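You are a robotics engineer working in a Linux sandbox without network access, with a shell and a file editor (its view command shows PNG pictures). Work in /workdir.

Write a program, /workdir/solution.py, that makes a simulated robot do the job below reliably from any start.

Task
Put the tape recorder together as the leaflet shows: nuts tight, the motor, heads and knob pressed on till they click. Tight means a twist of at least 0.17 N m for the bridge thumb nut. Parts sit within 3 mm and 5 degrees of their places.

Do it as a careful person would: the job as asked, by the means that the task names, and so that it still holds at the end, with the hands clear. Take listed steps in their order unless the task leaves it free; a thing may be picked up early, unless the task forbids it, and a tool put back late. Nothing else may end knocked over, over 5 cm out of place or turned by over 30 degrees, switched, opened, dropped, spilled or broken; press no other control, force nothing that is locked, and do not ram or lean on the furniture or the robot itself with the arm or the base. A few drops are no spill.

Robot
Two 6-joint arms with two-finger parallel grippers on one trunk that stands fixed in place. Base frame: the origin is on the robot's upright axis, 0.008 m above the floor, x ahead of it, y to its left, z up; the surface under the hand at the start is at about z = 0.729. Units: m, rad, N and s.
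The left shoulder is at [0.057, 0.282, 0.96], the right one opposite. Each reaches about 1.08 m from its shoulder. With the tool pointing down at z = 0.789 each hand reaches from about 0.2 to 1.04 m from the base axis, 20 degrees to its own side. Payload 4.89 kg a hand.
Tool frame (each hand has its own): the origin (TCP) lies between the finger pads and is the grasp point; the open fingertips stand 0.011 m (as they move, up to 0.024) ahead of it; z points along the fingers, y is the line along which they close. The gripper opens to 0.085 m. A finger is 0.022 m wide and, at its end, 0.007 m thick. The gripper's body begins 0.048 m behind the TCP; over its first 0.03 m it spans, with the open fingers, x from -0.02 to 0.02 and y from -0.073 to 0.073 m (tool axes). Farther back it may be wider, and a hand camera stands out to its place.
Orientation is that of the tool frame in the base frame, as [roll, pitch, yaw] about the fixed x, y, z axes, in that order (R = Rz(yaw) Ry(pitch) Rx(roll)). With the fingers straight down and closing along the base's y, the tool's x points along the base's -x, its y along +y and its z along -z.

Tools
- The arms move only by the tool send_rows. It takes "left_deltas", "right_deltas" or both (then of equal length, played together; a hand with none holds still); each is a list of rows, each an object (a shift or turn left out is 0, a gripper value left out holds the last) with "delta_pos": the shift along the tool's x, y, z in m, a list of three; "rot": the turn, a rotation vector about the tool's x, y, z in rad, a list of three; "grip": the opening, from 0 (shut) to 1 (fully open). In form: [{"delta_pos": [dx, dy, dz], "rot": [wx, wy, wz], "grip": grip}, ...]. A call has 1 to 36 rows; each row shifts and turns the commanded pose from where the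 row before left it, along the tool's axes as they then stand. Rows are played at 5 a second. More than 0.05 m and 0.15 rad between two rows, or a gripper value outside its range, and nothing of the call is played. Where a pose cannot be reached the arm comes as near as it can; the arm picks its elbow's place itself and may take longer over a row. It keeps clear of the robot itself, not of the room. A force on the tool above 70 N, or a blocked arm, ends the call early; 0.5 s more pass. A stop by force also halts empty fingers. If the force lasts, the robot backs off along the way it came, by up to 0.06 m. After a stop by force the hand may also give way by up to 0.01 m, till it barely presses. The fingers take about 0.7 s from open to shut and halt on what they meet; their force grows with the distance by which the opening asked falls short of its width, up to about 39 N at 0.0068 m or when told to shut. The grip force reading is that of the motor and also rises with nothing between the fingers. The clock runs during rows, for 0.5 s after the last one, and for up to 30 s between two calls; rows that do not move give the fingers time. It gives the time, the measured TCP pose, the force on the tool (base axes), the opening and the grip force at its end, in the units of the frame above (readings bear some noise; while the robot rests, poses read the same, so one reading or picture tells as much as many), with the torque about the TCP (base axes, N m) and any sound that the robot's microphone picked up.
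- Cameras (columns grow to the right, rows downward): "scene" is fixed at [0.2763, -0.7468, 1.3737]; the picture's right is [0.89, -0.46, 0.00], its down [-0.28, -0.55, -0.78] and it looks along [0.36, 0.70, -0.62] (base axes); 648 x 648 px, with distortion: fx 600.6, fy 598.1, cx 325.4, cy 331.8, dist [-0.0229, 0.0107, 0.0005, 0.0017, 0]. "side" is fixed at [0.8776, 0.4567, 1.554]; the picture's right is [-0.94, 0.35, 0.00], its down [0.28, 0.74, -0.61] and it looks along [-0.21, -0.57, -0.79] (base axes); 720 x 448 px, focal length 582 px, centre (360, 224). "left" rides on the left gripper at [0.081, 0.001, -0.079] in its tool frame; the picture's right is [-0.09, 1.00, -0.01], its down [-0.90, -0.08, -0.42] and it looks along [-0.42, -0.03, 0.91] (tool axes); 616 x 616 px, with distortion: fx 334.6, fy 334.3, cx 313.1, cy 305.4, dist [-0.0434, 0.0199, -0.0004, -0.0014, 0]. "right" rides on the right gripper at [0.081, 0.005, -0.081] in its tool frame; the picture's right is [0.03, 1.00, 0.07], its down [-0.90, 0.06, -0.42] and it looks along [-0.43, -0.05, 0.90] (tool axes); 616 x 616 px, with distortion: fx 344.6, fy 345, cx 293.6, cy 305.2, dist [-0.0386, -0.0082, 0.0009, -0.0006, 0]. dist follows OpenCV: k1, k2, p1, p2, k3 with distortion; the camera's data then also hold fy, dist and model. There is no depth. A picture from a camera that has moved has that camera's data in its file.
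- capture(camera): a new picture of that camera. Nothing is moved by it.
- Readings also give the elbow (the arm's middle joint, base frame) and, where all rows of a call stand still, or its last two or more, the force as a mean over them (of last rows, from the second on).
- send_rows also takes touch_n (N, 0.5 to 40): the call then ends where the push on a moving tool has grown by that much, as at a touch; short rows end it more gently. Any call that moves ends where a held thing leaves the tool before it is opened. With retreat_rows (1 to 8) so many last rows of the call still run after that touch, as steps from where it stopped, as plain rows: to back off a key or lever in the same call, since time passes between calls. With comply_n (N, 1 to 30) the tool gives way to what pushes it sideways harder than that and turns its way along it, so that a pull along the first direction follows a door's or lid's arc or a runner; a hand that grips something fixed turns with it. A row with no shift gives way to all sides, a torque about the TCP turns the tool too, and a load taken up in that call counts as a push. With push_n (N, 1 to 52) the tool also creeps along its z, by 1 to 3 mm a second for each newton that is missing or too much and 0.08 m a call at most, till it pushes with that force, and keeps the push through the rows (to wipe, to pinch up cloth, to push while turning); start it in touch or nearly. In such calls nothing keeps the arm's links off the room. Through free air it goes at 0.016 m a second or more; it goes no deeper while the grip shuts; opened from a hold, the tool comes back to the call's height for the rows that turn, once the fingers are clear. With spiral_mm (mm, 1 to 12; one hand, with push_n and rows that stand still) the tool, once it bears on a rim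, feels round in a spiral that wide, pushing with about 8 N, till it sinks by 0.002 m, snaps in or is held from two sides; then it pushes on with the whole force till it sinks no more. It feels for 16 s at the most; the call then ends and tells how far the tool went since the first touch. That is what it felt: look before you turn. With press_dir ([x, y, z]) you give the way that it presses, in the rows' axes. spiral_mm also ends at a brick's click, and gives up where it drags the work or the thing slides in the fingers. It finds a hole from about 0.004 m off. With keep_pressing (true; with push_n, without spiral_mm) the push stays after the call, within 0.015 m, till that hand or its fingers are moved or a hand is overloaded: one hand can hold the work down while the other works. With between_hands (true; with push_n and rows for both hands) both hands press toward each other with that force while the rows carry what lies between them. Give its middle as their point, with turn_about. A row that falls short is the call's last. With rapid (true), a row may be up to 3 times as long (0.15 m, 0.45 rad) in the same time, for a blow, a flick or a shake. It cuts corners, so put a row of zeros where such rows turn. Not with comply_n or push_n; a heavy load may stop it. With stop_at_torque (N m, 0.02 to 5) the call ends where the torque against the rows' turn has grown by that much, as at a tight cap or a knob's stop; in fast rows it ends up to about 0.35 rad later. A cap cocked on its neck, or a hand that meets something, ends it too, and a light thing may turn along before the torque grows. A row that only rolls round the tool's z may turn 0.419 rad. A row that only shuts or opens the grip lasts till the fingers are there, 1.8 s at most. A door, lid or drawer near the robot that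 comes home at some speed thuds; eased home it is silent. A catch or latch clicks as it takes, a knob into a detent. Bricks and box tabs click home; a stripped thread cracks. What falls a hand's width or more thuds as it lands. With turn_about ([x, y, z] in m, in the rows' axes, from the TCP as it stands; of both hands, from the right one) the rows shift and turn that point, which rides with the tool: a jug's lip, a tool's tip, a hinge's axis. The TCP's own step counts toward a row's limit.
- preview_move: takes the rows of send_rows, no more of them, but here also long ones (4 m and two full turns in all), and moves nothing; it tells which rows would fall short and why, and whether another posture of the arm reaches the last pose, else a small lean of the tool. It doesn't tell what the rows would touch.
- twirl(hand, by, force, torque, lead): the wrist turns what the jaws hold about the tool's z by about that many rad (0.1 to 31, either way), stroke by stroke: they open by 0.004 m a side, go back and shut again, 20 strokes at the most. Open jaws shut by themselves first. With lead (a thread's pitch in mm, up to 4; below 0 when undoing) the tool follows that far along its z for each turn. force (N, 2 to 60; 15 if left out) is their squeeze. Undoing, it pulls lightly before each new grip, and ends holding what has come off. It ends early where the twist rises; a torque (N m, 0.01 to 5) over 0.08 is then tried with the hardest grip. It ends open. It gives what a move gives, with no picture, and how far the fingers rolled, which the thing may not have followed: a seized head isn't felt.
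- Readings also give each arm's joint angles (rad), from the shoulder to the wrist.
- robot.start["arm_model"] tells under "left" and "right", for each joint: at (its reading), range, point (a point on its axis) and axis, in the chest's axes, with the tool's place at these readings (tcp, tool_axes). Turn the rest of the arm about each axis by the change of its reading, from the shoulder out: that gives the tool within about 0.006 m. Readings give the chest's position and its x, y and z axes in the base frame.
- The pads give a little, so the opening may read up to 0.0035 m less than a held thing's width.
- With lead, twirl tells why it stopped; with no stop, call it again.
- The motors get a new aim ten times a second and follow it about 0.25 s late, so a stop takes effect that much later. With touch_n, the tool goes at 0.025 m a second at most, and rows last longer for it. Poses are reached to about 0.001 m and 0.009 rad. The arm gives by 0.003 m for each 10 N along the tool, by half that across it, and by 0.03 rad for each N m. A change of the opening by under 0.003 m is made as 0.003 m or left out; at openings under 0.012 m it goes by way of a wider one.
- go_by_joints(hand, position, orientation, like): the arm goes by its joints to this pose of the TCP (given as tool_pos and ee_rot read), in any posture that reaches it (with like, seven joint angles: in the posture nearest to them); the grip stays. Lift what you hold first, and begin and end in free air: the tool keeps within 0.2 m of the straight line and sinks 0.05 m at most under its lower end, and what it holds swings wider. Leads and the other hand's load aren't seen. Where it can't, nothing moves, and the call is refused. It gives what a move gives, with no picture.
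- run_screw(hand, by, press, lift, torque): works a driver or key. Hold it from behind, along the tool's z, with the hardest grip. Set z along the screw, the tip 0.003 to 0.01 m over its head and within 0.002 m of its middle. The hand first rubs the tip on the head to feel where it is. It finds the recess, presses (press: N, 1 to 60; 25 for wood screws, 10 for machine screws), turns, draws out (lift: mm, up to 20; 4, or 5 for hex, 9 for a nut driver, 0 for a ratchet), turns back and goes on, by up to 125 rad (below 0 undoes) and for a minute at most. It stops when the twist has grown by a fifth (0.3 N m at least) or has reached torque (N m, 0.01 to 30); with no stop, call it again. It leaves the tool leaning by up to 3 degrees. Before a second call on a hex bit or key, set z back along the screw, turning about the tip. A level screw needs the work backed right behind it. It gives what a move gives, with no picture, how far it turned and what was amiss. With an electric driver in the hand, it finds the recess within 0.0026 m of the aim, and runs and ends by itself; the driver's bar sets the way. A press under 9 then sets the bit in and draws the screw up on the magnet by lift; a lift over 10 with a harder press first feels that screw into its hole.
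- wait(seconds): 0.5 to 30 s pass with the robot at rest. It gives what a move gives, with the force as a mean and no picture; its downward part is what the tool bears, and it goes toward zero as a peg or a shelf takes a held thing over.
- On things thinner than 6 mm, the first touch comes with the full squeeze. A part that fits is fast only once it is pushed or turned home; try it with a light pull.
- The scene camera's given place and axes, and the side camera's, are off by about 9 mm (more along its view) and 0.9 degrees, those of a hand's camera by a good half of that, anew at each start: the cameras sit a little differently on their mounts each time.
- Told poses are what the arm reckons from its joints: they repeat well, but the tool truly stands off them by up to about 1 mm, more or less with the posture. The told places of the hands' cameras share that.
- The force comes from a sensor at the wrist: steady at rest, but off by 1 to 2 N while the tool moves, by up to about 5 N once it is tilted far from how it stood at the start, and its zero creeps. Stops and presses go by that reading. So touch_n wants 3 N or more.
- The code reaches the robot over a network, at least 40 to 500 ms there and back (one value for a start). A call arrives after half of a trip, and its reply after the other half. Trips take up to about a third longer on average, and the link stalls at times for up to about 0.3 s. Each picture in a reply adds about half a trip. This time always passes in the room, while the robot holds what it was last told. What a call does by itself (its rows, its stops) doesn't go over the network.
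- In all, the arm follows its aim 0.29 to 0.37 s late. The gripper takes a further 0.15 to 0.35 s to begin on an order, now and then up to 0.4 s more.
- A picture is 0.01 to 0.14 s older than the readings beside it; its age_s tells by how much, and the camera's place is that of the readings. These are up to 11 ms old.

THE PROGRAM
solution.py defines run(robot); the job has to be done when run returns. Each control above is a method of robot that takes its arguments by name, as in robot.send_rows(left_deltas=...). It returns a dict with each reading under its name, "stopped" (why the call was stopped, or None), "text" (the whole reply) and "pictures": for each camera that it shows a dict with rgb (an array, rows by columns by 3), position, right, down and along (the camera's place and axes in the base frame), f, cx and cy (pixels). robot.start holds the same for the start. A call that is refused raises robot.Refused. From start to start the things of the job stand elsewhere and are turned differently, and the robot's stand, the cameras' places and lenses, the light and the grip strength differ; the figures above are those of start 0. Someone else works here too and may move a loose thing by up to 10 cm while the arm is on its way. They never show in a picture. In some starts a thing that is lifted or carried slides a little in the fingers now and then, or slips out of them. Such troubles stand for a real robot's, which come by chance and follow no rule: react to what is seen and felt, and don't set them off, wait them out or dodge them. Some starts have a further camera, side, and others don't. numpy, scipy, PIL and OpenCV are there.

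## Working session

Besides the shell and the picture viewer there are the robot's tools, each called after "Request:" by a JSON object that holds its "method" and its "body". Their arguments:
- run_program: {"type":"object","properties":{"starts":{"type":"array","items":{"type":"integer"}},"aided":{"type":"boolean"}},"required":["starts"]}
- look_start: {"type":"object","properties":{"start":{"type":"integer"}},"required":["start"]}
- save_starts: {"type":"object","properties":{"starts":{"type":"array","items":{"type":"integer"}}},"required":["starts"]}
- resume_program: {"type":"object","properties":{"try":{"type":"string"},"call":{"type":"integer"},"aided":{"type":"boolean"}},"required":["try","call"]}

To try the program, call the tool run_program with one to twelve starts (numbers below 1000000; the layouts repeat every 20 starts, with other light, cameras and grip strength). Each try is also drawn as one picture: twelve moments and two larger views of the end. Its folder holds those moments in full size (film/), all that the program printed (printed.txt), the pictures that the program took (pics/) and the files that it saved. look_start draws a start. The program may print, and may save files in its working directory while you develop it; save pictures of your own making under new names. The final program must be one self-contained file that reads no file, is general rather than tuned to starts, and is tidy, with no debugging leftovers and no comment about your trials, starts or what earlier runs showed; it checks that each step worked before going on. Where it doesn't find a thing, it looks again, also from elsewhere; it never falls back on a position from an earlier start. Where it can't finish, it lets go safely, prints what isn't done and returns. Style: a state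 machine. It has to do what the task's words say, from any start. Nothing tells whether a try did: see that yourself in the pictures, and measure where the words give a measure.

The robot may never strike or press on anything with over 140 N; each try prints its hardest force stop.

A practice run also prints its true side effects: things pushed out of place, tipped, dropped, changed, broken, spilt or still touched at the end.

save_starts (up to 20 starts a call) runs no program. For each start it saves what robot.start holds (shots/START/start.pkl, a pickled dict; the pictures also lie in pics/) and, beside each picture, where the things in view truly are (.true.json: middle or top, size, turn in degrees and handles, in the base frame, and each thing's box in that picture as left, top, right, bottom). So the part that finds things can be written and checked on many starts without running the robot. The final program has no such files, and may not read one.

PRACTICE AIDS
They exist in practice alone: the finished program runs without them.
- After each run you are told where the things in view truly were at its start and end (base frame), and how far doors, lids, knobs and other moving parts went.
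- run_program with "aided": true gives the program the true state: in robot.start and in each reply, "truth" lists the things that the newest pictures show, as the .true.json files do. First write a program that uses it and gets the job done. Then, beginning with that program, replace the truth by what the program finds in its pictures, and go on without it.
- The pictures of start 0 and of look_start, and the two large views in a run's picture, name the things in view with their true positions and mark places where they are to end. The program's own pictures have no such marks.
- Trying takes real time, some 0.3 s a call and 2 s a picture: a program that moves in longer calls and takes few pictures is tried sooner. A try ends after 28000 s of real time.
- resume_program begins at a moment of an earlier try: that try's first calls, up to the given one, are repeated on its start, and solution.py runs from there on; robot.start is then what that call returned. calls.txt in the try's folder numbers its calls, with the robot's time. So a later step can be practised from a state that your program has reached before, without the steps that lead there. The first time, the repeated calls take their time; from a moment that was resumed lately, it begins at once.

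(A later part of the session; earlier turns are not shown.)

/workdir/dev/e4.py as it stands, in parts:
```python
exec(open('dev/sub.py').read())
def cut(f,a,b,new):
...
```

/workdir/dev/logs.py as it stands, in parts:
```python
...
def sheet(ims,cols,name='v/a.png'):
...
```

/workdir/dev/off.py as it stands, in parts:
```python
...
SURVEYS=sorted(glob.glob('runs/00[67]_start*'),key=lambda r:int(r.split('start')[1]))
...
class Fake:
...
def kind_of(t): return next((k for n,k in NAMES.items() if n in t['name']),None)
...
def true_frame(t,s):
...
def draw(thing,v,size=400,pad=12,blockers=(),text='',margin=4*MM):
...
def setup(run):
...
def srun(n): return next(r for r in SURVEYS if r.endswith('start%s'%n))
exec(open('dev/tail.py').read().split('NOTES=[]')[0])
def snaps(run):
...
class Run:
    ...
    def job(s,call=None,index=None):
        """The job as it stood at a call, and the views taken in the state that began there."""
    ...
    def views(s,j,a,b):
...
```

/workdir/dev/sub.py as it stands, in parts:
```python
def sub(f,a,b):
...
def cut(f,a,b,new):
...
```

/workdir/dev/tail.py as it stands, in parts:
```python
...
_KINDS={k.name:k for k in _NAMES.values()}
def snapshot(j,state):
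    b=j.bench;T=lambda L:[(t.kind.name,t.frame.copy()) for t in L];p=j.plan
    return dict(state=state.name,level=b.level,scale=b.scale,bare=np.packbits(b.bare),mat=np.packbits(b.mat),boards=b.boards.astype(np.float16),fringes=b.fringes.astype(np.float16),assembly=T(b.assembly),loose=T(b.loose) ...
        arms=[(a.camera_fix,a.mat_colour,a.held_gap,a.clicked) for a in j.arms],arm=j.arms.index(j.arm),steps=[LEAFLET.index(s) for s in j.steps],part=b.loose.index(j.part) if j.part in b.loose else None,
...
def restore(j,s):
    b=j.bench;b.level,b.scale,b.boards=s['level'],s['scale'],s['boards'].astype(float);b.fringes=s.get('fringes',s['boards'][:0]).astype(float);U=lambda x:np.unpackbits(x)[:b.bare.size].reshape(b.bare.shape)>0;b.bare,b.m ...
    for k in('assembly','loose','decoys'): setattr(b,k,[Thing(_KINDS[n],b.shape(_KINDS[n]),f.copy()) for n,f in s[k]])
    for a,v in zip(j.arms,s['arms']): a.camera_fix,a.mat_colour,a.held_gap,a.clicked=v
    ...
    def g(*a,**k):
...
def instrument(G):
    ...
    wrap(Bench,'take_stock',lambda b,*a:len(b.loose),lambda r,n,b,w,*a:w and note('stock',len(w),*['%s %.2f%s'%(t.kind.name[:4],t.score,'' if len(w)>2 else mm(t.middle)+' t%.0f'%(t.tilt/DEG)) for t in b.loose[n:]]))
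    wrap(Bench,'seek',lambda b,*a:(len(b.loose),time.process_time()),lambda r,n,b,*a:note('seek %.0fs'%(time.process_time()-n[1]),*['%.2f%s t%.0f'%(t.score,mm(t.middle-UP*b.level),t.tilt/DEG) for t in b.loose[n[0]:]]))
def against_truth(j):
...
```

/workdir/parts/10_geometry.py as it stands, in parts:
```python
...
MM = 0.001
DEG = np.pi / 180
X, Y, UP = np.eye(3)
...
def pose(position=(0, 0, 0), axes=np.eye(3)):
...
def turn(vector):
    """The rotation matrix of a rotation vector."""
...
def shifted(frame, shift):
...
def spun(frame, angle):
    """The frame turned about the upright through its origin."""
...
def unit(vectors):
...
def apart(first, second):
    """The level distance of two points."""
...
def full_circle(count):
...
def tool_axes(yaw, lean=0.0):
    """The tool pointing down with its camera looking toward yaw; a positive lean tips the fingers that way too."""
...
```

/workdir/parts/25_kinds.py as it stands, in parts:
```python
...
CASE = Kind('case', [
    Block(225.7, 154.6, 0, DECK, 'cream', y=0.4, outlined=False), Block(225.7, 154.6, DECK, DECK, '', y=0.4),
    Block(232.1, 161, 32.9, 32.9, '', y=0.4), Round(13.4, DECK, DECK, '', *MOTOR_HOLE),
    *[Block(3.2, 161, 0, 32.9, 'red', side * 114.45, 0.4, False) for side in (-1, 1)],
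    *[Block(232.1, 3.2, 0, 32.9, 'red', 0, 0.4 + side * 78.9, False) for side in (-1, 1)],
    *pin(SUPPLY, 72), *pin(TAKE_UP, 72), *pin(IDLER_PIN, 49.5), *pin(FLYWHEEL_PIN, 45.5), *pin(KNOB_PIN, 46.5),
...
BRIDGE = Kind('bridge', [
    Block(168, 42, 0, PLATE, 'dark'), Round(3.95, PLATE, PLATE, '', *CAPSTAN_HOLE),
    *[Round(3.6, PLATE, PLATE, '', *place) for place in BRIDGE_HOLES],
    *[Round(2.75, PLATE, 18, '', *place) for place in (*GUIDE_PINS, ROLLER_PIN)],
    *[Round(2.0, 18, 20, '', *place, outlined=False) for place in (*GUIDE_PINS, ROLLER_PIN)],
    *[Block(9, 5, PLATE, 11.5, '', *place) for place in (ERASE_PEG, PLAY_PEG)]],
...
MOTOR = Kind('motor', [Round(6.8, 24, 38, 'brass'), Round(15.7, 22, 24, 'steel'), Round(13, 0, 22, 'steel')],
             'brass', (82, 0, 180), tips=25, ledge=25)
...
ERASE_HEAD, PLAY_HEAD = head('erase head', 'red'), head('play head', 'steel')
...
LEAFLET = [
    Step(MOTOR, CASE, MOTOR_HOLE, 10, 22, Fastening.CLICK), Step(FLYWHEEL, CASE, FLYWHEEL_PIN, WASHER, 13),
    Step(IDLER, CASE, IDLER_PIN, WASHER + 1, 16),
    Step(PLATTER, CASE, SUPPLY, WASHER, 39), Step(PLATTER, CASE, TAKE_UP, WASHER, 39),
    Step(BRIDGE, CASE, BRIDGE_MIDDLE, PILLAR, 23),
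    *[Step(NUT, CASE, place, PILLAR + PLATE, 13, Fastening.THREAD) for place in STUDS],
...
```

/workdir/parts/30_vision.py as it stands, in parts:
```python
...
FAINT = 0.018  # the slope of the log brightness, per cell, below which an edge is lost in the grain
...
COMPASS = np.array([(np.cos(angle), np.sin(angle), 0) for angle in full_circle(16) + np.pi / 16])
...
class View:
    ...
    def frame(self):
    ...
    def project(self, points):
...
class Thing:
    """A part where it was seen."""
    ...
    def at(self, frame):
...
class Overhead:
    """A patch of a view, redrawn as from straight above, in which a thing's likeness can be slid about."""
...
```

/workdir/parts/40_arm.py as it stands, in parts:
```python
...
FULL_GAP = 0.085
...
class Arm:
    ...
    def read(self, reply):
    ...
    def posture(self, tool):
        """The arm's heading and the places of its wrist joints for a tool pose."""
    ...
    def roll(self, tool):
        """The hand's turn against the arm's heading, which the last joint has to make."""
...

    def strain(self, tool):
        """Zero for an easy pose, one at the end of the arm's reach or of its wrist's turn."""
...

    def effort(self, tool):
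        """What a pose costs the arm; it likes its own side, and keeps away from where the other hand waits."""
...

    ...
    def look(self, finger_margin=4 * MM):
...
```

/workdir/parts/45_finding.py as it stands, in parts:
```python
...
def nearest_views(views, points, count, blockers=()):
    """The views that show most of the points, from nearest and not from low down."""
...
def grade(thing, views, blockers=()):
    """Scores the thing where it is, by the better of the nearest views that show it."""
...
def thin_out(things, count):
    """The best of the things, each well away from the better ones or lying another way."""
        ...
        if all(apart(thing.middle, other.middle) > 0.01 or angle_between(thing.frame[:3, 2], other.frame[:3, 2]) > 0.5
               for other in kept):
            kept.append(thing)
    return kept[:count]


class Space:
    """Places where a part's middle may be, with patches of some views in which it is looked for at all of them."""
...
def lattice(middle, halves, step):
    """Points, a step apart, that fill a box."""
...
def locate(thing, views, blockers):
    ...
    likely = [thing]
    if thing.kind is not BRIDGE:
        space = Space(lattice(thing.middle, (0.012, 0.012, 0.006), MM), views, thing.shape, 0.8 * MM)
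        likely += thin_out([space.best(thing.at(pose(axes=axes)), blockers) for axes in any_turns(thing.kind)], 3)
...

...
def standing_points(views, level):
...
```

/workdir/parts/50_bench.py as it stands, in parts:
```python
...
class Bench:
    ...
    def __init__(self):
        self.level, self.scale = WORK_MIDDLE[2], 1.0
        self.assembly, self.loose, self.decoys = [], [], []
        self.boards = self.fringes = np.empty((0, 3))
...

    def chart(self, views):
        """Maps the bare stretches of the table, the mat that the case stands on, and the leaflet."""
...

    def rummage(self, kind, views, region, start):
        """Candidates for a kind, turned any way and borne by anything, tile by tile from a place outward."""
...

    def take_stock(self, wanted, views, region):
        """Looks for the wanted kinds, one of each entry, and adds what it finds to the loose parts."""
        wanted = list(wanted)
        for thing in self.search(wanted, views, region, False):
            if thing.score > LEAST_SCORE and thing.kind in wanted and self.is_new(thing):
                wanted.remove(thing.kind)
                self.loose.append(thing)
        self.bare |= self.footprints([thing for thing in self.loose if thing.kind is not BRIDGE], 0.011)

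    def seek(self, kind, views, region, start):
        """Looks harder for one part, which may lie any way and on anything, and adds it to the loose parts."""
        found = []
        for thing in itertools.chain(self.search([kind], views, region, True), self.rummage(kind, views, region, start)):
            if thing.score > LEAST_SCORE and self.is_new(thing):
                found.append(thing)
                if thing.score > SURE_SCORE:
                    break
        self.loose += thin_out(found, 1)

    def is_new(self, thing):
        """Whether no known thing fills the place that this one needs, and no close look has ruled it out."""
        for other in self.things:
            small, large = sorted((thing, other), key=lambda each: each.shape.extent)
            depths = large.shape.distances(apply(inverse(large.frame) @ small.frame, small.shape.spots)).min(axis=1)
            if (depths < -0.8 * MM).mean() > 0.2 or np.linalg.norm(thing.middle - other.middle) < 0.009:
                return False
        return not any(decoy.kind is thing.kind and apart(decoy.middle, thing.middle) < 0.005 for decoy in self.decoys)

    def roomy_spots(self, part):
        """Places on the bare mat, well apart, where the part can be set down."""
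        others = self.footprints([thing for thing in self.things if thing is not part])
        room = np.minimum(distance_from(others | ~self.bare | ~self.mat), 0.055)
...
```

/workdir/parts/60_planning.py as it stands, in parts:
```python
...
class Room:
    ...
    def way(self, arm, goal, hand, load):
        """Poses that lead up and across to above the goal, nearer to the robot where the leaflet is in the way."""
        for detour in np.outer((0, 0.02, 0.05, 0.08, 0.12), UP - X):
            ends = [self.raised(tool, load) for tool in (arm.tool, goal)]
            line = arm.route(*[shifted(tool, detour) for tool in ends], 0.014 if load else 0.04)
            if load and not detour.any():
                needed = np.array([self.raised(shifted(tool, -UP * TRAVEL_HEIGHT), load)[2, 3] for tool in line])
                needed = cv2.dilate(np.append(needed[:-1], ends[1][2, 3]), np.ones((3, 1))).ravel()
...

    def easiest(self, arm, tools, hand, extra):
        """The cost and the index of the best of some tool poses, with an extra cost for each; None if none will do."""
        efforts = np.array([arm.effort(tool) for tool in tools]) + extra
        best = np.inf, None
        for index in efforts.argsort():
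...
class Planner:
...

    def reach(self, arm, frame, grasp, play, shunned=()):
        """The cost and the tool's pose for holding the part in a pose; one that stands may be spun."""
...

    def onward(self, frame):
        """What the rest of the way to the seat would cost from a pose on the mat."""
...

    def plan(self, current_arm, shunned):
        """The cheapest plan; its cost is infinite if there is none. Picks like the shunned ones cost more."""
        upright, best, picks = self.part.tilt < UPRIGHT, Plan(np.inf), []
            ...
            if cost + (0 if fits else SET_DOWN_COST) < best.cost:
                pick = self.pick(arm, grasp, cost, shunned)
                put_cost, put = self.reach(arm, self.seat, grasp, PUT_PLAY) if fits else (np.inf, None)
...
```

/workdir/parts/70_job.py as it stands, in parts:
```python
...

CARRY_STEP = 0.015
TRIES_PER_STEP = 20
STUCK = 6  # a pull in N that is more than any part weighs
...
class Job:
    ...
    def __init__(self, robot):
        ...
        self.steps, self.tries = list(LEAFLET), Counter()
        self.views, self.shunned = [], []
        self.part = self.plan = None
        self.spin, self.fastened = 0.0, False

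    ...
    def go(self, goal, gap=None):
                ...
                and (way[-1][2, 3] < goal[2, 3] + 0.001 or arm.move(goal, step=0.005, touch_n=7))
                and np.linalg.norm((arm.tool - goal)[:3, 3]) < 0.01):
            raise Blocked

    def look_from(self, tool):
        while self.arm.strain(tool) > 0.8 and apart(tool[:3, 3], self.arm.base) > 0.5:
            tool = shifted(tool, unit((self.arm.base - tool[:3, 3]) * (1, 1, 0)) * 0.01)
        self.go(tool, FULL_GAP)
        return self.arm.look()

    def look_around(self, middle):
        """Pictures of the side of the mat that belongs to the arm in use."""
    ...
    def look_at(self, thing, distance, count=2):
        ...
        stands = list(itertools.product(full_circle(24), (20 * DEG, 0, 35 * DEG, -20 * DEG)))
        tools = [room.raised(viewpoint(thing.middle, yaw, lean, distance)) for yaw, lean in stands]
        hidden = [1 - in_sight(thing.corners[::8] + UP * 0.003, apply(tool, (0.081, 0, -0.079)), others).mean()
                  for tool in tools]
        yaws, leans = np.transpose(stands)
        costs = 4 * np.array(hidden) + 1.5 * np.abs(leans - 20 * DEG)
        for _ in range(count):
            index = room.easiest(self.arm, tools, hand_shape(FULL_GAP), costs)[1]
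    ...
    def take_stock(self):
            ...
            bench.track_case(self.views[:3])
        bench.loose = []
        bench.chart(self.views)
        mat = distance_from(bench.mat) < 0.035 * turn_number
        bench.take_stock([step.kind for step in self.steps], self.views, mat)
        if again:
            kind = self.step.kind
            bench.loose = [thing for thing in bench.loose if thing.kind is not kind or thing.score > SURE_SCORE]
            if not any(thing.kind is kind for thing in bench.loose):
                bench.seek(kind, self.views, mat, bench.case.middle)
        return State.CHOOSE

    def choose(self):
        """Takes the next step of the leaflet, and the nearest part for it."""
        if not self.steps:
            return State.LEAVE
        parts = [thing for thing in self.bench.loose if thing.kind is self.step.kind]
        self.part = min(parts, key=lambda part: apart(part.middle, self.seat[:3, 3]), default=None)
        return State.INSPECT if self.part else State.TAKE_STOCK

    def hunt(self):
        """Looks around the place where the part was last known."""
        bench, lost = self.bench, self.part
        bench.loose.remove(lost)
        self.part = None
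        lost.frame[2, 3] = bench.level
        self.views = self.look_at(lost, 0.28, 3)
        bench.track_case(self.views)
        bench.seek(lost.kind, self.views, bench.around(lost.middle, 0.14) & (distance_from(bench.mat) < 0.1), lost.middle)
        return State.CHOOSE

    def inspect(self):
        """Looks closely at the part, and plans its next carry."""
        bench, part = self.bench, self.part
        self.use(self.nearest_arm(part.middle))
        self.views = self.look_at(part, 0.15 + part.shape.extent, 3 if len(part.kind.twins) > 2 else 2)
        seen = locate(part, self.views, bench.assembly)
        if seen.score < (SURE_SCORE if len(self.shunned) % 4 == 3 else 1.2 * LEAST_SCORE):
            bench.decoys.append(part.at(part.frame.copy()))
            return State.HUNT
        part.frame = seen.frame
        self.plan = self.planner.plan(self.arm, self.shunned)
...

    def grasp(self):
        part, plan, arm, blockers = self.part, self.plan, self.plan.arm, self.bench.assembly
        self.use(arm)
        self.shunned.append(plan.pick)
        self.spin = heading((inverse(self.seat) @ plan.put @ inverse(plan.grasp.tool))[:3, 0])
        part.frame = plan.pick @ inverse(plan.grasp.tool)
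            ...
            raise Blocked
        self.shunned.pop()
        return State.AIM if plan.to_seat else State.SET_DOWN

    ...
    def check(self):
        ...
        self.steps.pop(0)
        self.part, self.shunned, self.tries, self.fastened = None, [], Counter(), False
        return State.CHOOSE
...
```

```bash
cd /workdir && grep -E "INSPECT>GRASP: loc s0\.(2|3[0-9])" runs/01[5-8]*/trace.txt | cut -c6-230; python dev/calls.py 018_start3 661-668; python dev/calls.py 018_start4 888-894; sed -n '/^64[0-9] /p' runs/018_start3/trace.txt | cut -c1-200;  cat > /tmp/a.py <<'E'
exec(open('dev/off.py').read())
print(load('018_start3')[666][2]['stopped'])
R=Run('018_start4')
j,_=R.job(70,index=3); V=R.views(j,0,70)
b=j.bench
tr=[t for v in V for t in v.truth or [] if 'motor' in t['name']];print(tr[0])
T=Thing(MOTOR,b.shape(MOTOR),true_frame(tr[0],b.scale))
T=refine(T,V,b.assembly,1);print(T.score, distance_from(b.mat)[b.cell(T.middle)],b.is_new(T))
print([(t.score,t.middle) for t in b.search([MOTOR],V,distance_from(b.mat)<.035,False)])
ims=[draw(T,v,300,40) for v in nearest_views(V,T.corners,3)]
while len(ims)<3: ims.append(ims[0]*0)
m=np.dstack([b.bare*150,b.mat*150,b.footprints(b.things)*255]).astype(np.uint8)[::-1,::-1]
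ims.append(cv2.resize(m,(300,300)))
j,V=R.job(888);ims.append(draw(j.part,V[0],300,60))
j,V=R.job(880);ims+=[draw(j.part,v,300,60) for v in V]
sheet(ims,4)
E
python /tmp/a.py
```

```text
015_start0/trace.txt:51 t108 motor INSPECT>GRASP: loc s0.30 (-0.3 0.4 0.5) tilt 83 turn 1; plan 3.3 left mat g0.0 lean 42>41 0s TRUE (-0.2 0.9 -0.3) t82 y0
015_start5/trace.txt:51 t104 motor INSPECT>GRASP: loc s0.34 (1.1 0.6 -0.4) tilt 83 turn 4; plan 3.2 left mat g0.0 lean 42>41 0s TRUE (-0.2 0.1 -0.6) t82 y0
016_start3/trace.txt:384 t712 thumb nut INSPECT>GRASP: loc s0.27 (1.3 3.0 -1.1) tilt 9 turn 8; plan 0.4 left seat g0.0 lean 9>0 0s TRUE (219.4 -109.1 1.6) t0 y0
016_start3/trace.txt:394 t731 thumb nut INSPECT>GRASP: loc s0.27 (0.4 -0.0 -0.6) tilt 12 turn 3; plan 2.0 left seat g0.0 lean 12>0 0s TRUE (219.0 -109.1 2.2) t0 y0
016_start5/trace.txt:51 t104 motor INSPECT>GRASP: loc s0.37 (0.9 1.9 -0.5) tilt 83 turn 8; plan 3.2 left mat g0.0 lean 42>41 0s TRUE (-0.5 -0.0 -0.6) t82 y0
016_start5/trace.txt:390 t729 thumb nut INSPECT>GRASP: loc s0.39 (0.1 -0.1 0.1) tilt 3 turn 2; plan 0.0 right seat g0.0 lean 3>1 0s TRUE (-0.8 0.5 -0.3) t0 y0
016_start5/trace.txt:417 t772 thumb nut INSPECT>GRASP: loc s0.24 (0.1 -0.6 0.4) tilt 2 turn 1; plan 0.0 right seat g0.0 lean 2>1 0s TRUE (1.9 -3.5 4.0) t0 y0
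016_start5/trace.txt:428 t787 thumb nut INSPECT>GRASP: loc s0.22 (-7.9 -5.1 1.6) tilt 85 turn 134; plan 3.2 right mat g0.0 lean 41>44 0s TRUE (9.8 1.6 2.5) t0 y0
016_start5/trace.txt:442 t807 thumb nut INSPECT>GRASP: loc s0.23 (6.9 -5.4 -0.5) tilt 97 turn 93; plan 3.4 right mat g0.1 lean 41>56 0s TRUE (4.8 6.2 3.0) t0 y0
016_start5/trace.txt:453 t825 thumb nut INSPECT>GRASP: loc s0.23 (0.6 -0.4 0.6) tilt 100 turn 3; plan 5.4 right mat g0.2 lean 41>59 1s TRUE (4.2 6.6 2.4) t0 y0
016_start5/trace.txt:476 t860 thumb nut INSPECT>GRASP: loc s0.25 (-2.1 -2.1 0.2) tilt 1 turn 97; plan 0.0 right seat g0.0 lean 1>1 0s TRUE (2.5 -3.3 3.9) t0 y0
016_start5/trace.txt:487 t876 thumb nut INSPECT>GRASP: loc s0.26 (0.6 -0.0 0.0) tilt 1 turn 60; plan 2.0 right seat g2.0 lean 30>30 0s TRUE (1.9 -3.2 3.9) t0 y0
016_start5/trace.txt:498 t891 thumb nut INSPECT>GRASP: loc s0.24 (3.6 -7.9 0.2) tilt 4 turn 11; plan 0.1 right seat g0.0 lean 4>1 0s TRUE (-1.6 4.7 3.6) t0 y0
018_start17/trace.txt:727 t1506 tape guide INSPECT>GRASP: loc s0.36 (-0.7 0.1 -0.0) tilt 0 turn 1; plan 0.1 right seat g0.0 lean 0>0 0s TRUE (-0.1 0.0 -0.1) t0 y0
018_start3/trace.txt:799 t1508 empty reel INSPECT>GRASP: loc s0.38 (-0.4 0.1 -0.1) tilt 0 turn 0; plan 0.1 right seat g0.0 lean 0>0 0s TRUE (-0.6 0.7 -0.3) t0 y0
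018_start3/trace.txt:832 t1571 empty reel INSPECT>GRASP: loc s0.39 (-0.3 0.2 0.0) tilt 0 turn 0; plan 0.1 right seat g0.0 lean 0>0 0s TRUE (-0.0 -0.2 -0.5) t0 y0
662 r1 d[  0.4   0.6 -11.6] r[-0.4 -0.2 -0.1] g[] -> [688.7 181.3 843.8] [-0.3  0.3 82.6] F [-0.4  0.1  0.9] Tz0.01 gap 12.5 32N  
663 r4 d[  0.    0.  -11.2] r[ 0. -0.  0.] g[] touch=8 -> [688.9 181.5 837.6] [-0.3  0.4 82.6] F [-0.1  0.2  1.4] Tz0.03 gap 12.5 32N stopped in row 4 (right hand): 
664 r2 d[-0.  0. -5.] r[-0.  0.  0.] g[] touch=8 -> [688.7 181.2 837.6] [-0.3  0.4 82.6] F [-1.   0.3  1.9] Tz0.02 gap 12.5 32N stopped in row 2 (right hand): 
665 r2 d[ 0. -0. -5.] r[-0.  0.  0.] g[] touch=8 -> [688.7 181.2 837.6] [-0.3  0.4 82.6] F [-0.2  0.1  1.7] Tz0.01 gap 12.5 32N stopped in row 2 (right hand): 
666 r3 d[0. 0. 0.] r[0. 0. 0.] g[] push_=10 spira=3 -> [689.8 183.1 837.5] [-0.9 -0.1 82.7] F [0.  0.4 0.7] Tz0.02 gap 12.5 32N stopped in row 3 (right hand): 
667 r2 d[-0.  -0.  -4.9] r[ 0. -0.  0.] g[] touch=8 -> [689.8 183.  837.5] [-0.9 -0.1 82.7] F [0.1 0.2 1.4] Tz0.02 gap 12.5 32N stopped in row 2 (right hand): 
668 r1 d[ 0. -0.  8.] r[ 0. -0.  0.] g[] touch=6 -> [689.9 182.9 845.3] [-0.9 -0.1 82.7] F [-0.6 -0.3  0.1] Tz-0.01 gap 12.5 32N  
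889 l1 d[ 0.  -0.   0.7] r[-0.  0.  0.] g[] -> [607.8  25.5 864.4] [ 0.3 19.7 90. ] F [0.4 1.  0.6] Tz0.02 gap 85.1 0N  
890 l13 d[10.1  7.6 -4. ] r[17.5 20.4 97.9] g[33.2] -> [607.2  40.7 863.3] [  0.1  -0.2 -10. ] F [0.5 0.2 1.1] Tz0.01 gap 33.1 0N  
891 l13 d[  0.8  -0.3 -63.9] r[ 0.1 -0.1 -0. ] g[] touch=7 -> [609.3  39.  799.8] [ 0.1 -0.2 -9.9] F [0.9 0.4 1.1] Tz0.01 gap 33.1 0N  
892 wait secon=0.5 -> [609.3  39.  799.9] [ 0.1 -0.2 -9.9] F [0.8 0.5 1.2] Tz0.01 gap 33.1 0N  
893 capture
894 l6 d[ -1.5   1.3 -25.5] r[ 0.  -0.1  0.1] g[] touch=6 -> [607.6  40.4 778.1] [-0.  -0.2 -9.9] F [0.8 0.2 1.8] Tz0.00 gap 33.1 0N stopped in row 6 (left hand):  
644 t1244 tape guide GRASP>AIM: fit tape (0.1 -0.1 0.0) <0.0 0.0 0.0>; s0.43 TRUE (-0.8 0.1 7.5) t0 y0
stopped in row 3 (right hand): it sank and bears again, or is held from two sides; the commanded pose is now the measured one
{'name': 'tape motor', 'centre': [0.622, 0.28, 0.762], 'size': [0.034, 0.034, 0.041], 'yaw': 46.0, 'tilt': 82, 'foot_top_z': [0.743, 0.782]}
0.391207496325175 0.0 True
[(0.13189736008644104, array([ 1. , -0.1,  0.8])), (0.12717777490615845, array([ 1.1, -0. ,  0.8])), (0.12257124483585358, array([1.1, 0.2, 0.8])), (0.11775760849316914, array([1. , 0. , 0.8]))]
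```

View /workdir/v/a.png

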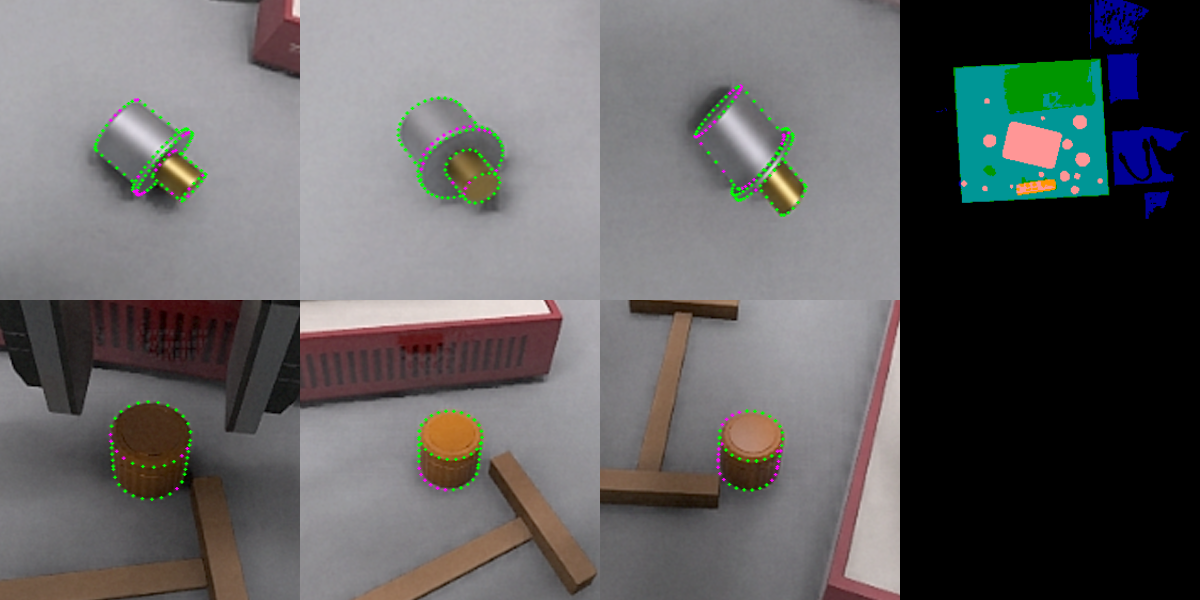

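```bash
cd /workdir && cat > /tmp/a.py <<'E'
exec(open('dev/off.py').read())
np.set_printoptions(precision=3)
for run,kind,key in(('018_start4',MOTOR,'motor'),('018_start15',PLAY_HEAD,'play')):
    R=Run(run)
    j,_=R.job(70,index=3); V=R.views(j,0,70)
    b=j.bench;b.loose=[]
    tr=[t for v in V for t in v.truth or [] if key in t['name']][0]
    A=[];S=sightings
    def s2(*a): r=S(*a);A.extend((t,t.score) for t in r);return r
    sightings=s2
    out=b.search([kind],V,distance_from(b.mat)<.035,False);sightings=S
    print('out',[(round(t.score,2),t.middle) for t in out])
    A.sort(key=lambda x:-x[1])
    for i,(t,s) in enumerate(A):
        d=apart(t.middle,tr['centre'])
        if i<8 or d<.03: print(i,'%.2f %.2f'%(s,t.score),t.middle,'%.0f'%(d*1000),t.frame[:3,2],'grade %.2f'%grade(t.at(t.frame),V,b.assembly).score, 'refined %.2f'%refine(t,V,b.assembly,1).score if d<.03 else '')
import json
far=[]
for f in glob.glob('shots/*/pics/*.true.json'):
    d=json.load(open(f));d=d if isinstance(d,list) else d.get('things',d)
    for t in d:
        if kind_of(t) and 'centre' in t: far.append((round(min(apart(t['centre'],(.06,s*.42)) for s in(1,-1)),3),t['name'],tuple(t['centre'][:2])))
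print(sorted(set(far))[-8:])
print(j.arms[0].base,j.arms[1].base,j.arms[0].upper_arm,j.arms[0].forearm,j.arms[0].side_step,j.arms[0].wrist_step,j.arms[0].hand_length)
for a in j.arms:
  for lean in(0,15,30): print([x for x in np.arange(.7,1.2,.01) if a.strain(pose((a.base[0]+x,a.base[1],.76),tool_axes(0,lean*DEG)))<1][-1])
E
python /tmp/a.py
```

```text
out [(0.13, array([ 1.048, -0.069,  0.764])), (0.13, array([ 1.054, -0.039,  0.763])), (0.12, array([1.124, 0.167, 0.763])), (0.12, array([1.032, 0.021, 0.762]))]
0 0.26 0.13 [ 1.053 -0.039  0.763] 536 [ 0.7   -0.7    0.139] grade 0.13 
1 0.23 0.04 [0.94  0.065 0.763] 384 [ 0.957 -0.256  0.139] grade 0.04 
2 0.23 0.11 [1.125 0.166 0.763] 516 [0.858 0.495 0.139] grade 0.11 
3 0.22 0.14 [ 1.048 -0.069  0.763] 551 [ 0.7   -0.7    0.139] grade 0.14 
4 0.22 0.22 [ 1.229 -0.241  0.763] 800 [ 0.7   -0.7    0.139] grade 0.12 
5 0.22 0.22 [ 1.185 -0.194  0.763] 736 [ 0.7   -0.7    0.139] grade 0.11 
6 0.22 0.06 [0.948 0.113 0.763] 366 [ 0.957 -0.256  0.139] grade 0.06 
7 0.21 0.10 [ 1.045 -0.092  0.763] 563 [ 0.858 -0.495  0.139] grade 0.10 
24 0.19 0.19 [0.619 0.28  0.763] 3 [-0.7   -0.7    0.139] grade 0.28 refined 0.37
31 0.18 0.18 [0.62  0.28  0.763] 2 [-0.7   -0.7    0.139] grade 0.36 refined 0.38
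37 0.18 0.18 [0.62  0.28  0.763] 2 [-0.7   -0.7    0.139] grade 0.36 refined 0.38
40 0.18 0.18 [0.619 0.279 0.763] 3 [-0.7   -0.7    0.139] grade 0.25 refined 0.39
59 0.14 0.14 [0.6   0.279 0.763] 22 [ 0.957 -0.256  0.139] grade 0.07 refined 0.08
67 0.13 0.13 [0.61  0.284 0.763] 13 [ 0.256 -0.957  0.139] grade 0.08 refined 0.08
85 0.12 0.12 [0.6   0.275 0.763] 23 [ 0.858 -0.495  0.139] grade 0.08 refined 0.08
90 0.11 0.11 [0.619 0.278 0.763] 4 [-0.7   -0.7    0.139] grade 0.20 refined 0.37
91 0.11 0.11 [0.62  0.261 0.763] 19 [-0.495  0.858  0.139] grade 0.09 refined 0.09
94 0.11 0.11 [0.601 0.278 0.763] 21 [ 0.957 -0.256  0.139] grade 0.08 refined 0.08
101 0.10 0.10 [0.601 0.27  0.763] 23 [ 0.99  -0.     0.139] grade 0.09 refined 0.09
104 0.10 0.10 [0.624 0.272 0.763] 8 [-0.99   0.     0.139] grade 0.10 refined 0.10
108 0.10 0.10 [0.604 0.278 0.763] 18 [ 0.495 -0.858  0.139] grade 0.07 refined 0.07
112 0.10 0.10 [0.617 0.257 0.763] 24 [-0.495  0.858  0.139] grade 0.10 refined 0.09
121 0.09 0.09 [0.599 0.275 0.763] 24 [ 0.99  -0.     0.139] grade 0.07 refined 0.08
129 0.09 0.09 [0.616 0.293 0.763] 14 [-0.495  0.858  0.139] grade 0.02 refined 0.02
139 0.08 0.08 [0.608 0.262 0.763] 23 [0.495 0.858 0.139] grade 0.05 refined 0.06
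out [(0.31, array([ 1.047, -0.133,  0.74 ])), (0.26, array([ 1.023, -0.139,  0.74 ])), (0.24, array([0.573, 0.316, 0.739])), (0.18, array([ 1.068, -0.149,  0.739]))]
0 0.47 0.18 [0.918 0.273 0.739] 508 [ 0.259 -0.966  0.   ] grade 0.18 
1 0.46 0.16 [0.877 0.271 0.739] 503 [0. 1. 0.] grade 0.16 
2 0.42 0.09 [0.991 0.274 0.739] 522 [0. 1. 0.] grade 0.09 
3 0.42 0.23 [ 1.024 -0.14   0.739] 185 [-0.259  0.966  0.   ] grade 0.23 
4 0.42 0.11 [0.961 0.273 0.739] 514 [0. 1. 0.] grade 0.11 
5 0.40 0.18 [0.714 0.313 0.739] 565 [ 0. -1.  0.] grade 0.18 
6 0.39 0.21 [ 1.007 -0.144  0.739] 168 [-0.259  0.966  0.   ] grade 0.21 
7 0.39 0.20 [ 1.056 -0.149  0.739] 209 [0. 1. 0.] grade 0.20 
157 0.25 0.25 [ 0.865 -0.231  0.739] 1 [-0.707  0.707  0.   ] grade 0.26 refined 0.27
164 0.24 0.24 [ 0.865 -0.23   0.739] 2 [-0.707  0.707  0.   ] grade 0.26 refined 0.27
169 0.24 0.24 [ 0.865 -0.231  0.739] 1 [ 0.707 -0.707  0.   ] grade 0.25 refined 0.27
261 0.17 0.17 [ 0.877 -0.216  0.739] 21 [0.707 0.707 0.   ] grade 0.10 refined 0.11
[(np.float64(0.883), 'bridge thumb nut', (0.879, -0.091)), (np.float64(0.898), 'tape guide', (0.87, 0.033)), (np.float64(0.9), 'bridge thumb nut', (0.951, 0.295)), (np.float64(0.908), 'capstan flywheel', (0.966, 0.366)), (np.float64(0.933), 'empty tape reel', (0.901, 0.015)), (np.float64(0.949), 'capstan flywheel', (0.964, 0.132)), (np.float64(0.949), 'capstan flywheel', (0.965, 0.134)), (np.float64(0.973), 'full tape reel', (0.995, 0.152))]
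[0.06 0.42 0.96] [ 0.06 -0.42  0.96] 0.4250458422939761 0.3919403660817202 -0.13398119 0.1000000700000001 0.24200928
0.9100000000000001
0.9800000000000002
1.0200000000000002
0.9100000000000001
0.9800000000000002
1.0200000000000002
```

```bash
cd /workdir && cat dev/sub.py && cat > /tmp/e.py <<'E'
exec(open('dev/sub.py').read())
cut('50','    def chart(self, views):','    def rummage(','''    def bare_in(self, views):
        """The cells of the map where some view shows the bare table."""
        points, bare = self.map_points + UP * self.level, np.zeros_like(self.bare)
        for view in views:
            colours = cv2.GaussianBlur(view.image / view.arm.mat_colour.astype(np.float32), (0, 0), 1.5)
            _, saturation, brightness = cv2.split(cv2.cvtColor(colours, cv2.COLOR_RGB2HSV))
            slope = np.hypot(*np.gradient(np.log(brightness + 0.15)))
            plain = (saturation < 0.09) & (brightness > 0.45) & (brightness < 1.45) & (slope < FAINT)
            _, labels, sizes, _ = cv2.connectedComponentsWithStats(cv2.erode(plain.astype(np.uint8), np.ones((3, 3))))
            wide = ((sizes[:, cv2.CC_STAT_AREA] > 5000)[labels] & (labels > 0)).astype(np.uint8)
            steep = unit(view.eye - points)[..., 2] > 0.5
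            bare |= steep & (cv2.remap(wide, view.project(points).astype(np.float32), None, cv2.INTER_NEAREST) > 0)
        return bare

    def chart(self, views):
        """Maps the bare stretches of the table, the mat that the case stands on, and the leaflet."""
        self.bare = self.bare_in(views) | self.footprints([self.case], 0.02)
        open_ground = cv2.morphologyEx(self.bare.astype(np.uint8), cv2.MORPH_OPEN, np.ones((7, 7)))
        labels = cv2.connectedComponents(open_ground, connectivity=4)[1]
        outline = cv2.minAreaRect(cv2.findNonZero((labels == labels[self.cell(self.case.middle)]).astype(np.uint8)))
        self.mat = cv2.fillConvexPoly(0 * open_ground, np.rint(cv2.boxPoints(outline)).astype(np.int32), 1) > 0
        self.boards, self.fringes = leaning_boards(standing_points(views, self.level), self.level)

    def search(self, kinds, views, region, every_rest):
        """Candidates for the kinds that lie on the table, in a region of the map."""
        shapes, seen = {kind: self.shape(kind) for kind in kinds}, {kind: [] for kind in kinds}
        for stride, group in ((1, [kind for kind in shapes if kind is not BRIDGE]), (2, set(shapes) & {BRIDGE})):
            size = 0.11 * stride
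            for tile in np.unique(np.rint(self.map_points[region] / size), axis=0) if group else ():
                place = tile * size + UP * (self.level + 0.01)
                for view in nearest_views(views, place + COMPASS * size / 2.5, 3 * stride):
                    patch = Overhead(view, place, size / 2 + 0.005, 0.05 * stride, (0.8 + 0.2 * stride) * MM, stride)
                    for kind in group:
                        rests = kind.rests if every_rest else kind.rests[:1]
                        seen[kind] += sightings(patch, kind, shapes[kind], rests, self.level)
        found = []
        for kind, things in seen.items():
            things = [thing for thing in thin_out(things, 40) if region[self.cell(thing.middle)] and self.is_new(thing)]
            things = things[:2] if kind is BRIDGE else [grade(thing, views, self.assembly) for thing in things[:12]]
            found += [refine(thing, views, self.assembly, 1) for thing in thin_out(things, 4) if thing.score > 0.1]
        return sorted(found, key=lambda thing: -thing.score)

''')
E
python /tmp/e.py; cat > dev/sv.py <<'E'
exec(open('dev/off.py').read())
def survey(run):
    """bench (case only), views, truth of a run's first stock"""
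    if run[5:8] in('006','007'):
        arms,views,truth,case,sc=setup(run);b=Bench();b.level=case.frame[2,3];b.scale=sc;b.assembly=[case]
    else:
        R=Run(run[5:]);i=next(k for k,(n,s) in enumerate(R.S) if s['state']=='TAKE_STOCK');j=Job(Fake(R.L[0][2]));restore(j,R.S[i][1]);views=R.views(j,0,R.S[i][0])[-14:];b=j.bench;truth=[]
        for v in views:
            for t in v.truth or []:
                if not any(u['name']==t['name'] and apart(u['centre'],t['centre'])<.01 for u in truth): truth.append(t)
    return b,views,truth
ALL=SURVEYS+sorted(glob.glob('runs/018_start*'))+sorted(glob.glob('runs/017_start*'))
E
cat > /tmp/a.py <<'E'
exec(open('dev/sv.py').read())
A={}
for run in ALL:
    b,V,tr=survey(run);e=b.bare_in(V);d0=distance_from(~e);d1=distance_from(e)
    for t in tr:
        k=kind_of(t)
        if k and k is not CASE:
            c=b.cell(np.array(t['centre']));A.setdefault(k.name,[]).append((d0[c]*1000,d1[c]*1000,(~e&b.around(np.array(t['centre']),.015)).sum()))
for k,v in A.items(): v=np.array(v);print(k,np.sort(v[:,0])[-4:],np.sort(v[:,1])[-4:],np.sort(v[:,2])[:6])
E
python /tmp/a.py
```

```text
def sub(f,a,b):
    import glob
    f=glob.glob('parts/%s*'%f)[0] if f.isdigit() else f
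    s=open(f).read();assert s.count(a)==1,(f,s.count(a),a);open(f,'w').write(s.replace(a,b))
def cut(f,a,b,new):
    import glob
    f=glob.glob('parts/%s*'%f)[0];s=open(f).read();i=s.index(a);k=s.index(b,i);open(f,'w').write(s[:i]+new+s[k:])
flywheel [0. 0. 0. 0.] [35. 35. 35. 35.] [26. 26. 26. 27. 28. 28.]
idler [0. 0. 0. 0.] [20. 20. 20. 20.] [26. 26. 26. 28. 28. 28.]
platter [0. 0. 0. 0.] [25. 25. 25. 26.] [24. 26. 26. 26. 26. 26.]
bridge [ 5.  5.  7. 10.] [25. 25. 25. 27.] [2. 3. 3. 4. 4. 8.]
pinch roller [0. 0. 0. 5.] [14. 14. 14. 15.] [12. 17. 20. 21. 21. 21.]
tape guide [0. 0. 0. 0.] [14. 14. 14. 14.] [10. 12. 12. 12. 13. 13.]
full reel [0. 0. 0. 0.] [35. 36. 37. 38.] [26. 26. 26. 26. 26. 26.]
empty reel [0. 0. 0. 0.] [32. 33. 33. 35.] [23. 27. 28. 28. 28. 28.]
motor [0. 0. 0. 0.] [21. 21. 21. 22.] [26. 26. 26. 26. 26. 27.]
thumb nut [0. 0. 0. 0.] [15. 15. 16. 18.] [20. 21. 21. 22. 22. 23.]
erase head [0. 0. 0. 0.] [15. 15. 16. 18.] [21. 22. 23. 23. 23. 23.]
play head [0. 0. 0. 0.] [15. 15. 15. 16.] [23. 23. 24. 24. 24. 25.]
```

```bash
cd /workdir && cat > /tmp/e.py <<'E'
exec(open('dev/sub.py').read())
cut('50','        found = []\n        for kind, things in seen','    def rummage(','''        found, depths = [], distance_from(self.bare_in(views))

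        def weighed(thing):
            """A sighting counts for less unless the views agree that a spot of its size is covered there."""
            suits = thing.kind is BRIDGE or 0.4 < depths[self.cell(thing.middle)] / thing.shape.extent < 1.8
            return thing if suits else replace(thing, score=0.6 * thing.score)

        for kind, things in seen.items():
            things = thin_out([weighed(thing) for thing in things if region[self.cell(thing.middle)]], 50)
            things = [thing for thing in things if self.is_new(thing)]
            things = things[:2] if kind is BRIDGE else [weighed(grade(thing, views, self.assembly)) for thing in things[:20]]
            found += [weighed(refine(thing, views, self.assembly, 1)) for thing in thin_out(things, 4) if thing.score > 0.1]
        return sorted(found, key=lambda thing: -thing.score)

''')
cut('50','    def take_stock(','    def is_new(','''    def take_stock(self, wanted, views, region):
        """Adds the wanted kinds, one of each entry, to the loose parts: first what is plain to see, then the rest."""
        wanted = list(wanted)
        for every_rest, least in ((False, SURE_SCORE), (True, LEAST_SCORE)):
            self.leads = self.search(wanted, views, region, every_rest)
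            for thing in self.leads:
                if thing.score > least and thing.kind in wanted and self.is_new(thing):
                    wanted.remove(thing.kind)
                    self.loose.append(thing)
        self.bare |= self.footprints([thing for thing in self.loose if thing.kind is not BRIDGE], 0.011)

    def seek(self, kind, views, region, start):
        """Looks harder for one part, which may lie any way and on anything, and notes the leads."""
        lying, others = self.search([kind], views, region, True), []
        if all(thing.score < SURE_SCORE for thing in lying):
            for thing in filter(self.is_new, self.rummage(kind, views, region, start)):
                others.append(thing)
                if thing.score > SURE_SCORE:
                    break
        self.leads = thin_out(lying + thin_out(others, 2), 4) + self.leads

    def follow_lead(self, kind):
        """Counts the next lead to a kind among the loose parts, as a doubtful one, till a close look tells more."""
        for lead in self.leads:
            if lead.kind is kind and lead.score > 0.8 * LEAST_SCORE and self.is_new(lead):
                self.leads.remove(lead)
                self.loose.append(replace(lead, score=LEAST_SCORE))
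                return self.loose[-1]
        return None

''')
sub('50','self.assembly, self.loose, self.decoys = [], [], []','self.assembly, self.loose, self.leads, self.decoys = [], [], [], []\n        self.shunned = []  # tool poses at which something went wrong')
sub('45','''               for other in kept):
            kept.append(thing)
    return kept[:count]''','''               for other in kept):
            kept.append(thing)
            if len(kept) == count:
                break
    return kept''')
E
python /tmp/e.py; cat > dev/c4.py <<'E'
exec(open('dev/sv.py').read())
runs=ALL[int(sys.argv[1])::2] if len(sys.argv[1])==1 else ['runs/'+r for r in sys.argv[1:]]
for run in runs:
    b,views,truth=survey(run);t0=time.time();b.chart(views)
    b.take_stock([s.kind for s in LEAFLET],views,distance_from(b.mat)<.035)
    line=run[5:]+' '
    for k in list(NAMES.values())[1:]:
        c=[t for t in b.loose if t.kind is k];tr=[t for t in truth if kind_of(t) is k]
        good=[next((t for t in c if apart(u['centre'],t.middle)<.005),None) for u in tr] if tr else c[:1];miss=None in good or not good;good=[g for g in good if g];bad=[t for t in b.leads+c if t.kind is k and all(apart(t.middle,g.middle)>.01 for g in good) and (t in b.loose or b.is_new(t))]
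        if miss or bad or min(g.score for g in good)<.4: line+='%s %s%s/%s|'%(k.name.split()[0][:4],','.join('%.0f'%(100*t.score) for t in good),'!!' if miss else '',','.join('%.0f'%(100*t.score) for t in bad))
    print(line,'%.0fs'%(time.time()-t0),flush=True)
E
(python dev/c4.py 0 > /tmp/o0 2>&1 &) ; python dev/c4.py 1 > /tmp/o1 2>&1; sleep 20; cat /tmp/o0 /tmp/o1
```

```text
Still running in the background as job /tmp/bash_jobs.1000/c7cfe15781fd (pid 5844).
```

```bash
cd /workdir && cat > /tmp/e.py <<'E'
exec(open('dev/sub.py').read())
cut('40','    def strain(self, tool):','    def effort(','''    def slack(self, tool):
        """How much farther the arm could stretch."""
        return self.upper_arm + self.forearm - np.linalg.norm(self.posture(tool)[3] - self.base)

    def within_reach(self, tool, slack):
        """The tool pose drawn toward the shoulder till the arm has that much slack."""
        while self.slack(tool) < slack and apart(tool[:3, 3], self.base) > 0.5:
            tool = shifted(tool, unit((self.base - tool[:3, 3]) * (1, 1, 0)) * max(slack - self.slack(tool), MM))
        return tool

    def strain(self, tool):
        """Zero for an easy pose, one at the end of the arm's reach or of its wrist's turn."""
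        slack = self.slack(tool)
        return max(0.0, (0.046 - slack) / 0.04, (slack - 0.557) / 0.08, (abs(self.roll(tool)) - 120 * DEG) / (40 * DEG))

''')
sub('60','''        """Poses that lead up and across to above the goal, nearer to the robot where the leaflet is in the way."""''','''        """Poses that lead up and across to above the goal; nearer to the robot where the leaflet or the reach asks for it."""''')
sub('60','''0.014 if load else 0.04)
''','''0.014 if load else 0.04)
            line = [arm.within_reach(tool, 0.003) for tool in line]
''')
sub('60','''        efforts = np.array([arm.effort(tool) for tool in tools]) + extra
''','''        efforts = np.array([arm.effort(tool) + 2 * self.mishaps(tool) for tool in tools]) + extra
''')
sub('60','''    def easiest(self, arm, tools, hand, extra):''','''    def mishaps(self, tool):
        """How often something went wrong in a pose like this one."""
        return sum(apart(tool[:3, 3], other[:3, 3]) < 0.008 and abs(tool[2, 3] - other[2, 3]) < 0.05
                   and abs(tool[:3, 1] @ other[:3, 1]) > 0.8 for other in self.bench.shunned)

    def easiest(self, arm, tools, hand, extra=0.0):''')
cut('60','    def reach(self, arm','    def onward(','''    def reach(self, arm, frame, grasp, play):
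        """The cost and the tool's pose for holding the part in a pose; one that stands may be spun."""
        spins = full_circle(self.part.kind.spins if frame[2, 2] > np.cos(UPRIGHT) else 1)
        tools = [frame @ pose(axes=turn(UP * spin)) @ grasp.tool for spin in spins]
        cost, index = self.room.easiest(arm, tools, grasp.hand(play))
        return cost, tools[index or 0]

    def pick(self, arm, grasp, cost):
        """The start of a plan: how the part is picked up, with the fingers less open where it is cramped."""
        plans = []
        for play, extra in ((PICK_PLAY, 0), (CRAMPED_PLAY, 1.5)):
            reach_cost, tool = self.reach(arm, self.part.frame, grasp, play)
            plans.append(Plan(cost + extra + reach_cost, arm, grasp, tool, play))
        return min(plans, key=lambda plan: plan.cost)

''')
sub('60','''    def plan(self, current_arm, shunned):
        """The cheapest plan; its cost is infinite if there is none. Picks like the shunned ones cost more."""''','''    def plan(self, current_arm):
        """The cheapest plan; its cost is infinite if there is none."""''')
sub('60','self.pick(arm, grasp, cost, shunned)','self.pick(arm, grasp, cost)')
sub('70','''        self.views, self.shunned = [], []
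        self.part = self.plan = None
''','''        self.views, self.part, self.plan = [], None, None
''')
sub('70','''< 0.01):
            raise Blocked
''','''< 0.01):
            self.bench.shunned.append(goal)
            raise Blocked
''')
cut('70','    def look_from(','    def look_around','''    def look_from(self, tool):
        self.go(self.arm.within_reach(tool, LOOK_SLACK), FULL_GAP)
        return self.arm.look()

''')
sub('70','CARRY_STEP = 0.015\n','CARRY_STEP, LOOK_SLACK = 0.015, 0.014\n')
sub('70','''        tools = [room.raised(viewpoint(thing.middle, yaw, lean, distance)) for yaw, lean in stands]
''','''        wanted = [viewpoint(thing.middle, yaw, lean, distance) for yaw, lean in stands]
        tools = [self.arm.within_reach(room.raised(tool), LOOK_SLACK) for tool in wanted]
''')
sub('70','''1.5 * np.abs(leans - 20 * DEG)
''','''1.5 * np.abs(leans - 20 * DEG) \\
            + [60 * apart(tool[:3, 3], wish[:3, 3]) for tool, wish in zip(tools, wanted)]
''')
cut('70','        bench.loose = []\n        bench.chart','    def grasp(','''        bench.loose = []
        bench.chart(self.views)
        mat, kind = distance_from(bench.mat) < 0.035 * turn_number, self.step.kind
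        bench.take_stock([step.kind for step in self.steps], self.views, mat)
        if again and not any(thing.kind is kind and thing.score > SURE_SCORE for thing in bench.loose):
            bench.loose = [thing for thing in bench.loose if thing.kind is not kind]
            bench.seek(kind, self.views, mat, bench.case.middle)
        return State.CHOOSE

    def choose(self):
        """Takes the next step of the leaflet, and the nearest part for it."""
        if not self.steps:
            return State.LEAVE
        parts = [thing for thing in self.bench.loose if thing.kind is self.step.kind]
        self.part = min(parts, key=lambda part: apart(part.middle, self.seat[:3, 3]), default=None) \\
            or self.bench.follow_lead(self.step.kind)
        return State.INSPECT if self.part else State.TAKE_STOCK

    def hunt(self):
        """Looks around the place where the part was last known."""
        bench, lost = self.bench, self.part
        bench.loose.remove(lost)
        self.part = None
        lost.frame[2, 3] = bench.level
        self.views = self.look_at(lost, 0.28, 3)
        bench.track_case(self.views)
        bench.seek(lost.kind, self.views, bench.around(lost.middle, 0.14) & (distance_from(bench.mat) < 0.1), lost.middle)
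        return State.CHOOSE

    def inspect(self):
        """Looks closely at the part, and plans its next carry."""
        bench, part = self.bench, self.part
        self.use(self.nearest_arm(part.middle))
        self.views = self.look_at(part, 0.15 + part.shape.extent, 3 if len(part.kind.twins) > 2 else 2)
        seen = locate(part, self.views, bench.assembly)
        if seen.score < (SURE_SCORE if self.tries[State.INSPECT] % 5 == 0 else 1.3 * LEAST_SCORE):
            bench.decoys.append(part.at(part.frame.copy()))
            if part.score > SURE_SCORE:
                return State.HUNT
            bench.loose.remove(part)
            return State.CHOOSE
        part.frame, part.score = seen.frame, max(part.score, seen.score)
        self.plan = self.planner.plan(self.arm)
        return State.GRASP if self.plan.arm else State.INSPECT

''')
sub('70','        self.shunned.append(plan.pick)\n','        self.bench.shunned.append(plan.pick)\n')
sub('70','        self.shunned.pop()\n','        self.bench.shunned.pop()\n')
sub('70','self.part, self.shunned, self.tries','self.part, bench.shunned, self.tries')
sub('45','''    if thing.kind is not BRIDGE:
        space = Space(lattice(thing.middle, (0.012''','''    if views and thing.kind is not BRIDGE:
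        space = Space(lattice(thing.middle, (0.012''')
sub('dev/tail.py',"T=lambda L:[(t.kind.name,t.frame.copy()) for t in L]","T=lambda L:[(t.kind.name,t.frame.copy(),t.score) for t in L]")
sub('dev/tail.py',"decoys=T(b.decoys),","decoys=T(b.decoys),leads=T(b.leads),shunned=list(b.shunned),")
sub('dev/tail.py',"for k in('assembly','loose','decoys'): setattr(b,k,[Thing(_KINDS[n],b.shape(_KINDS[n]),f.copy()) for n,f in s[k]])","b.shunned=s.get('shunned',[])\n    for k in('assembly','loose','decoys','leads'): setattr(b,k,[Thing(_KINDS[n],b.shape(_KINDS[n]),f.copy(),*(x or [.5])) for n,f,*x in s.get(k,[])])")
sub('dev/tail.py',"for t in b.loose[n[0]:]]))","for t in b.leads[:4]]))")
E
python /tmp/e.py; sleep 400; cat /tmp/o0 /tmp/o1
```

```text
007_start0 moto 24/17,16| 60s
007_start2  59s
006_start5 moto 30/23,22,20| 60s
007_start8 moto 31/21,20,19| 57s
007_start12 moto 39/| 55s
007_start16 moto 33/22,22,17|tape 53,32/|full 39/| 71s
018_start13 moto !!/24,24,19,16,24| 63s
018_start15 moto 30/21,12|tape 42,33/|pinc 38/|play !!/26,25,25,21,26| 71s
018_start19 moto 36/| 46s
018_start4 moto 38/| 47s
017_start10 moto 29/15,13| 56s
017_start3 moto 39/| 46s
006_start1 moto 40/| 56s
006_start3 moto 37/|empt 38/| 58s
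006_start7 moto 34/18| 60s
007_start9 moto 33/17,16,15| 60s
007_start14 tape 50,39/| 51s
007_start18 moto 27/18,14,14| 65s
018_start14  49s
018_start17 moto 34/25,16,13|tape 48,31/|eras 34/| 67s
018_start3 moto 36/|empt 37/| 50s
018_start7 moto 31/20,18,16| 55s
017_start11 moto 34/22,16| 54s
017_start9 moto 34/18,17,17|plat 31,59/13,10| 55s
```

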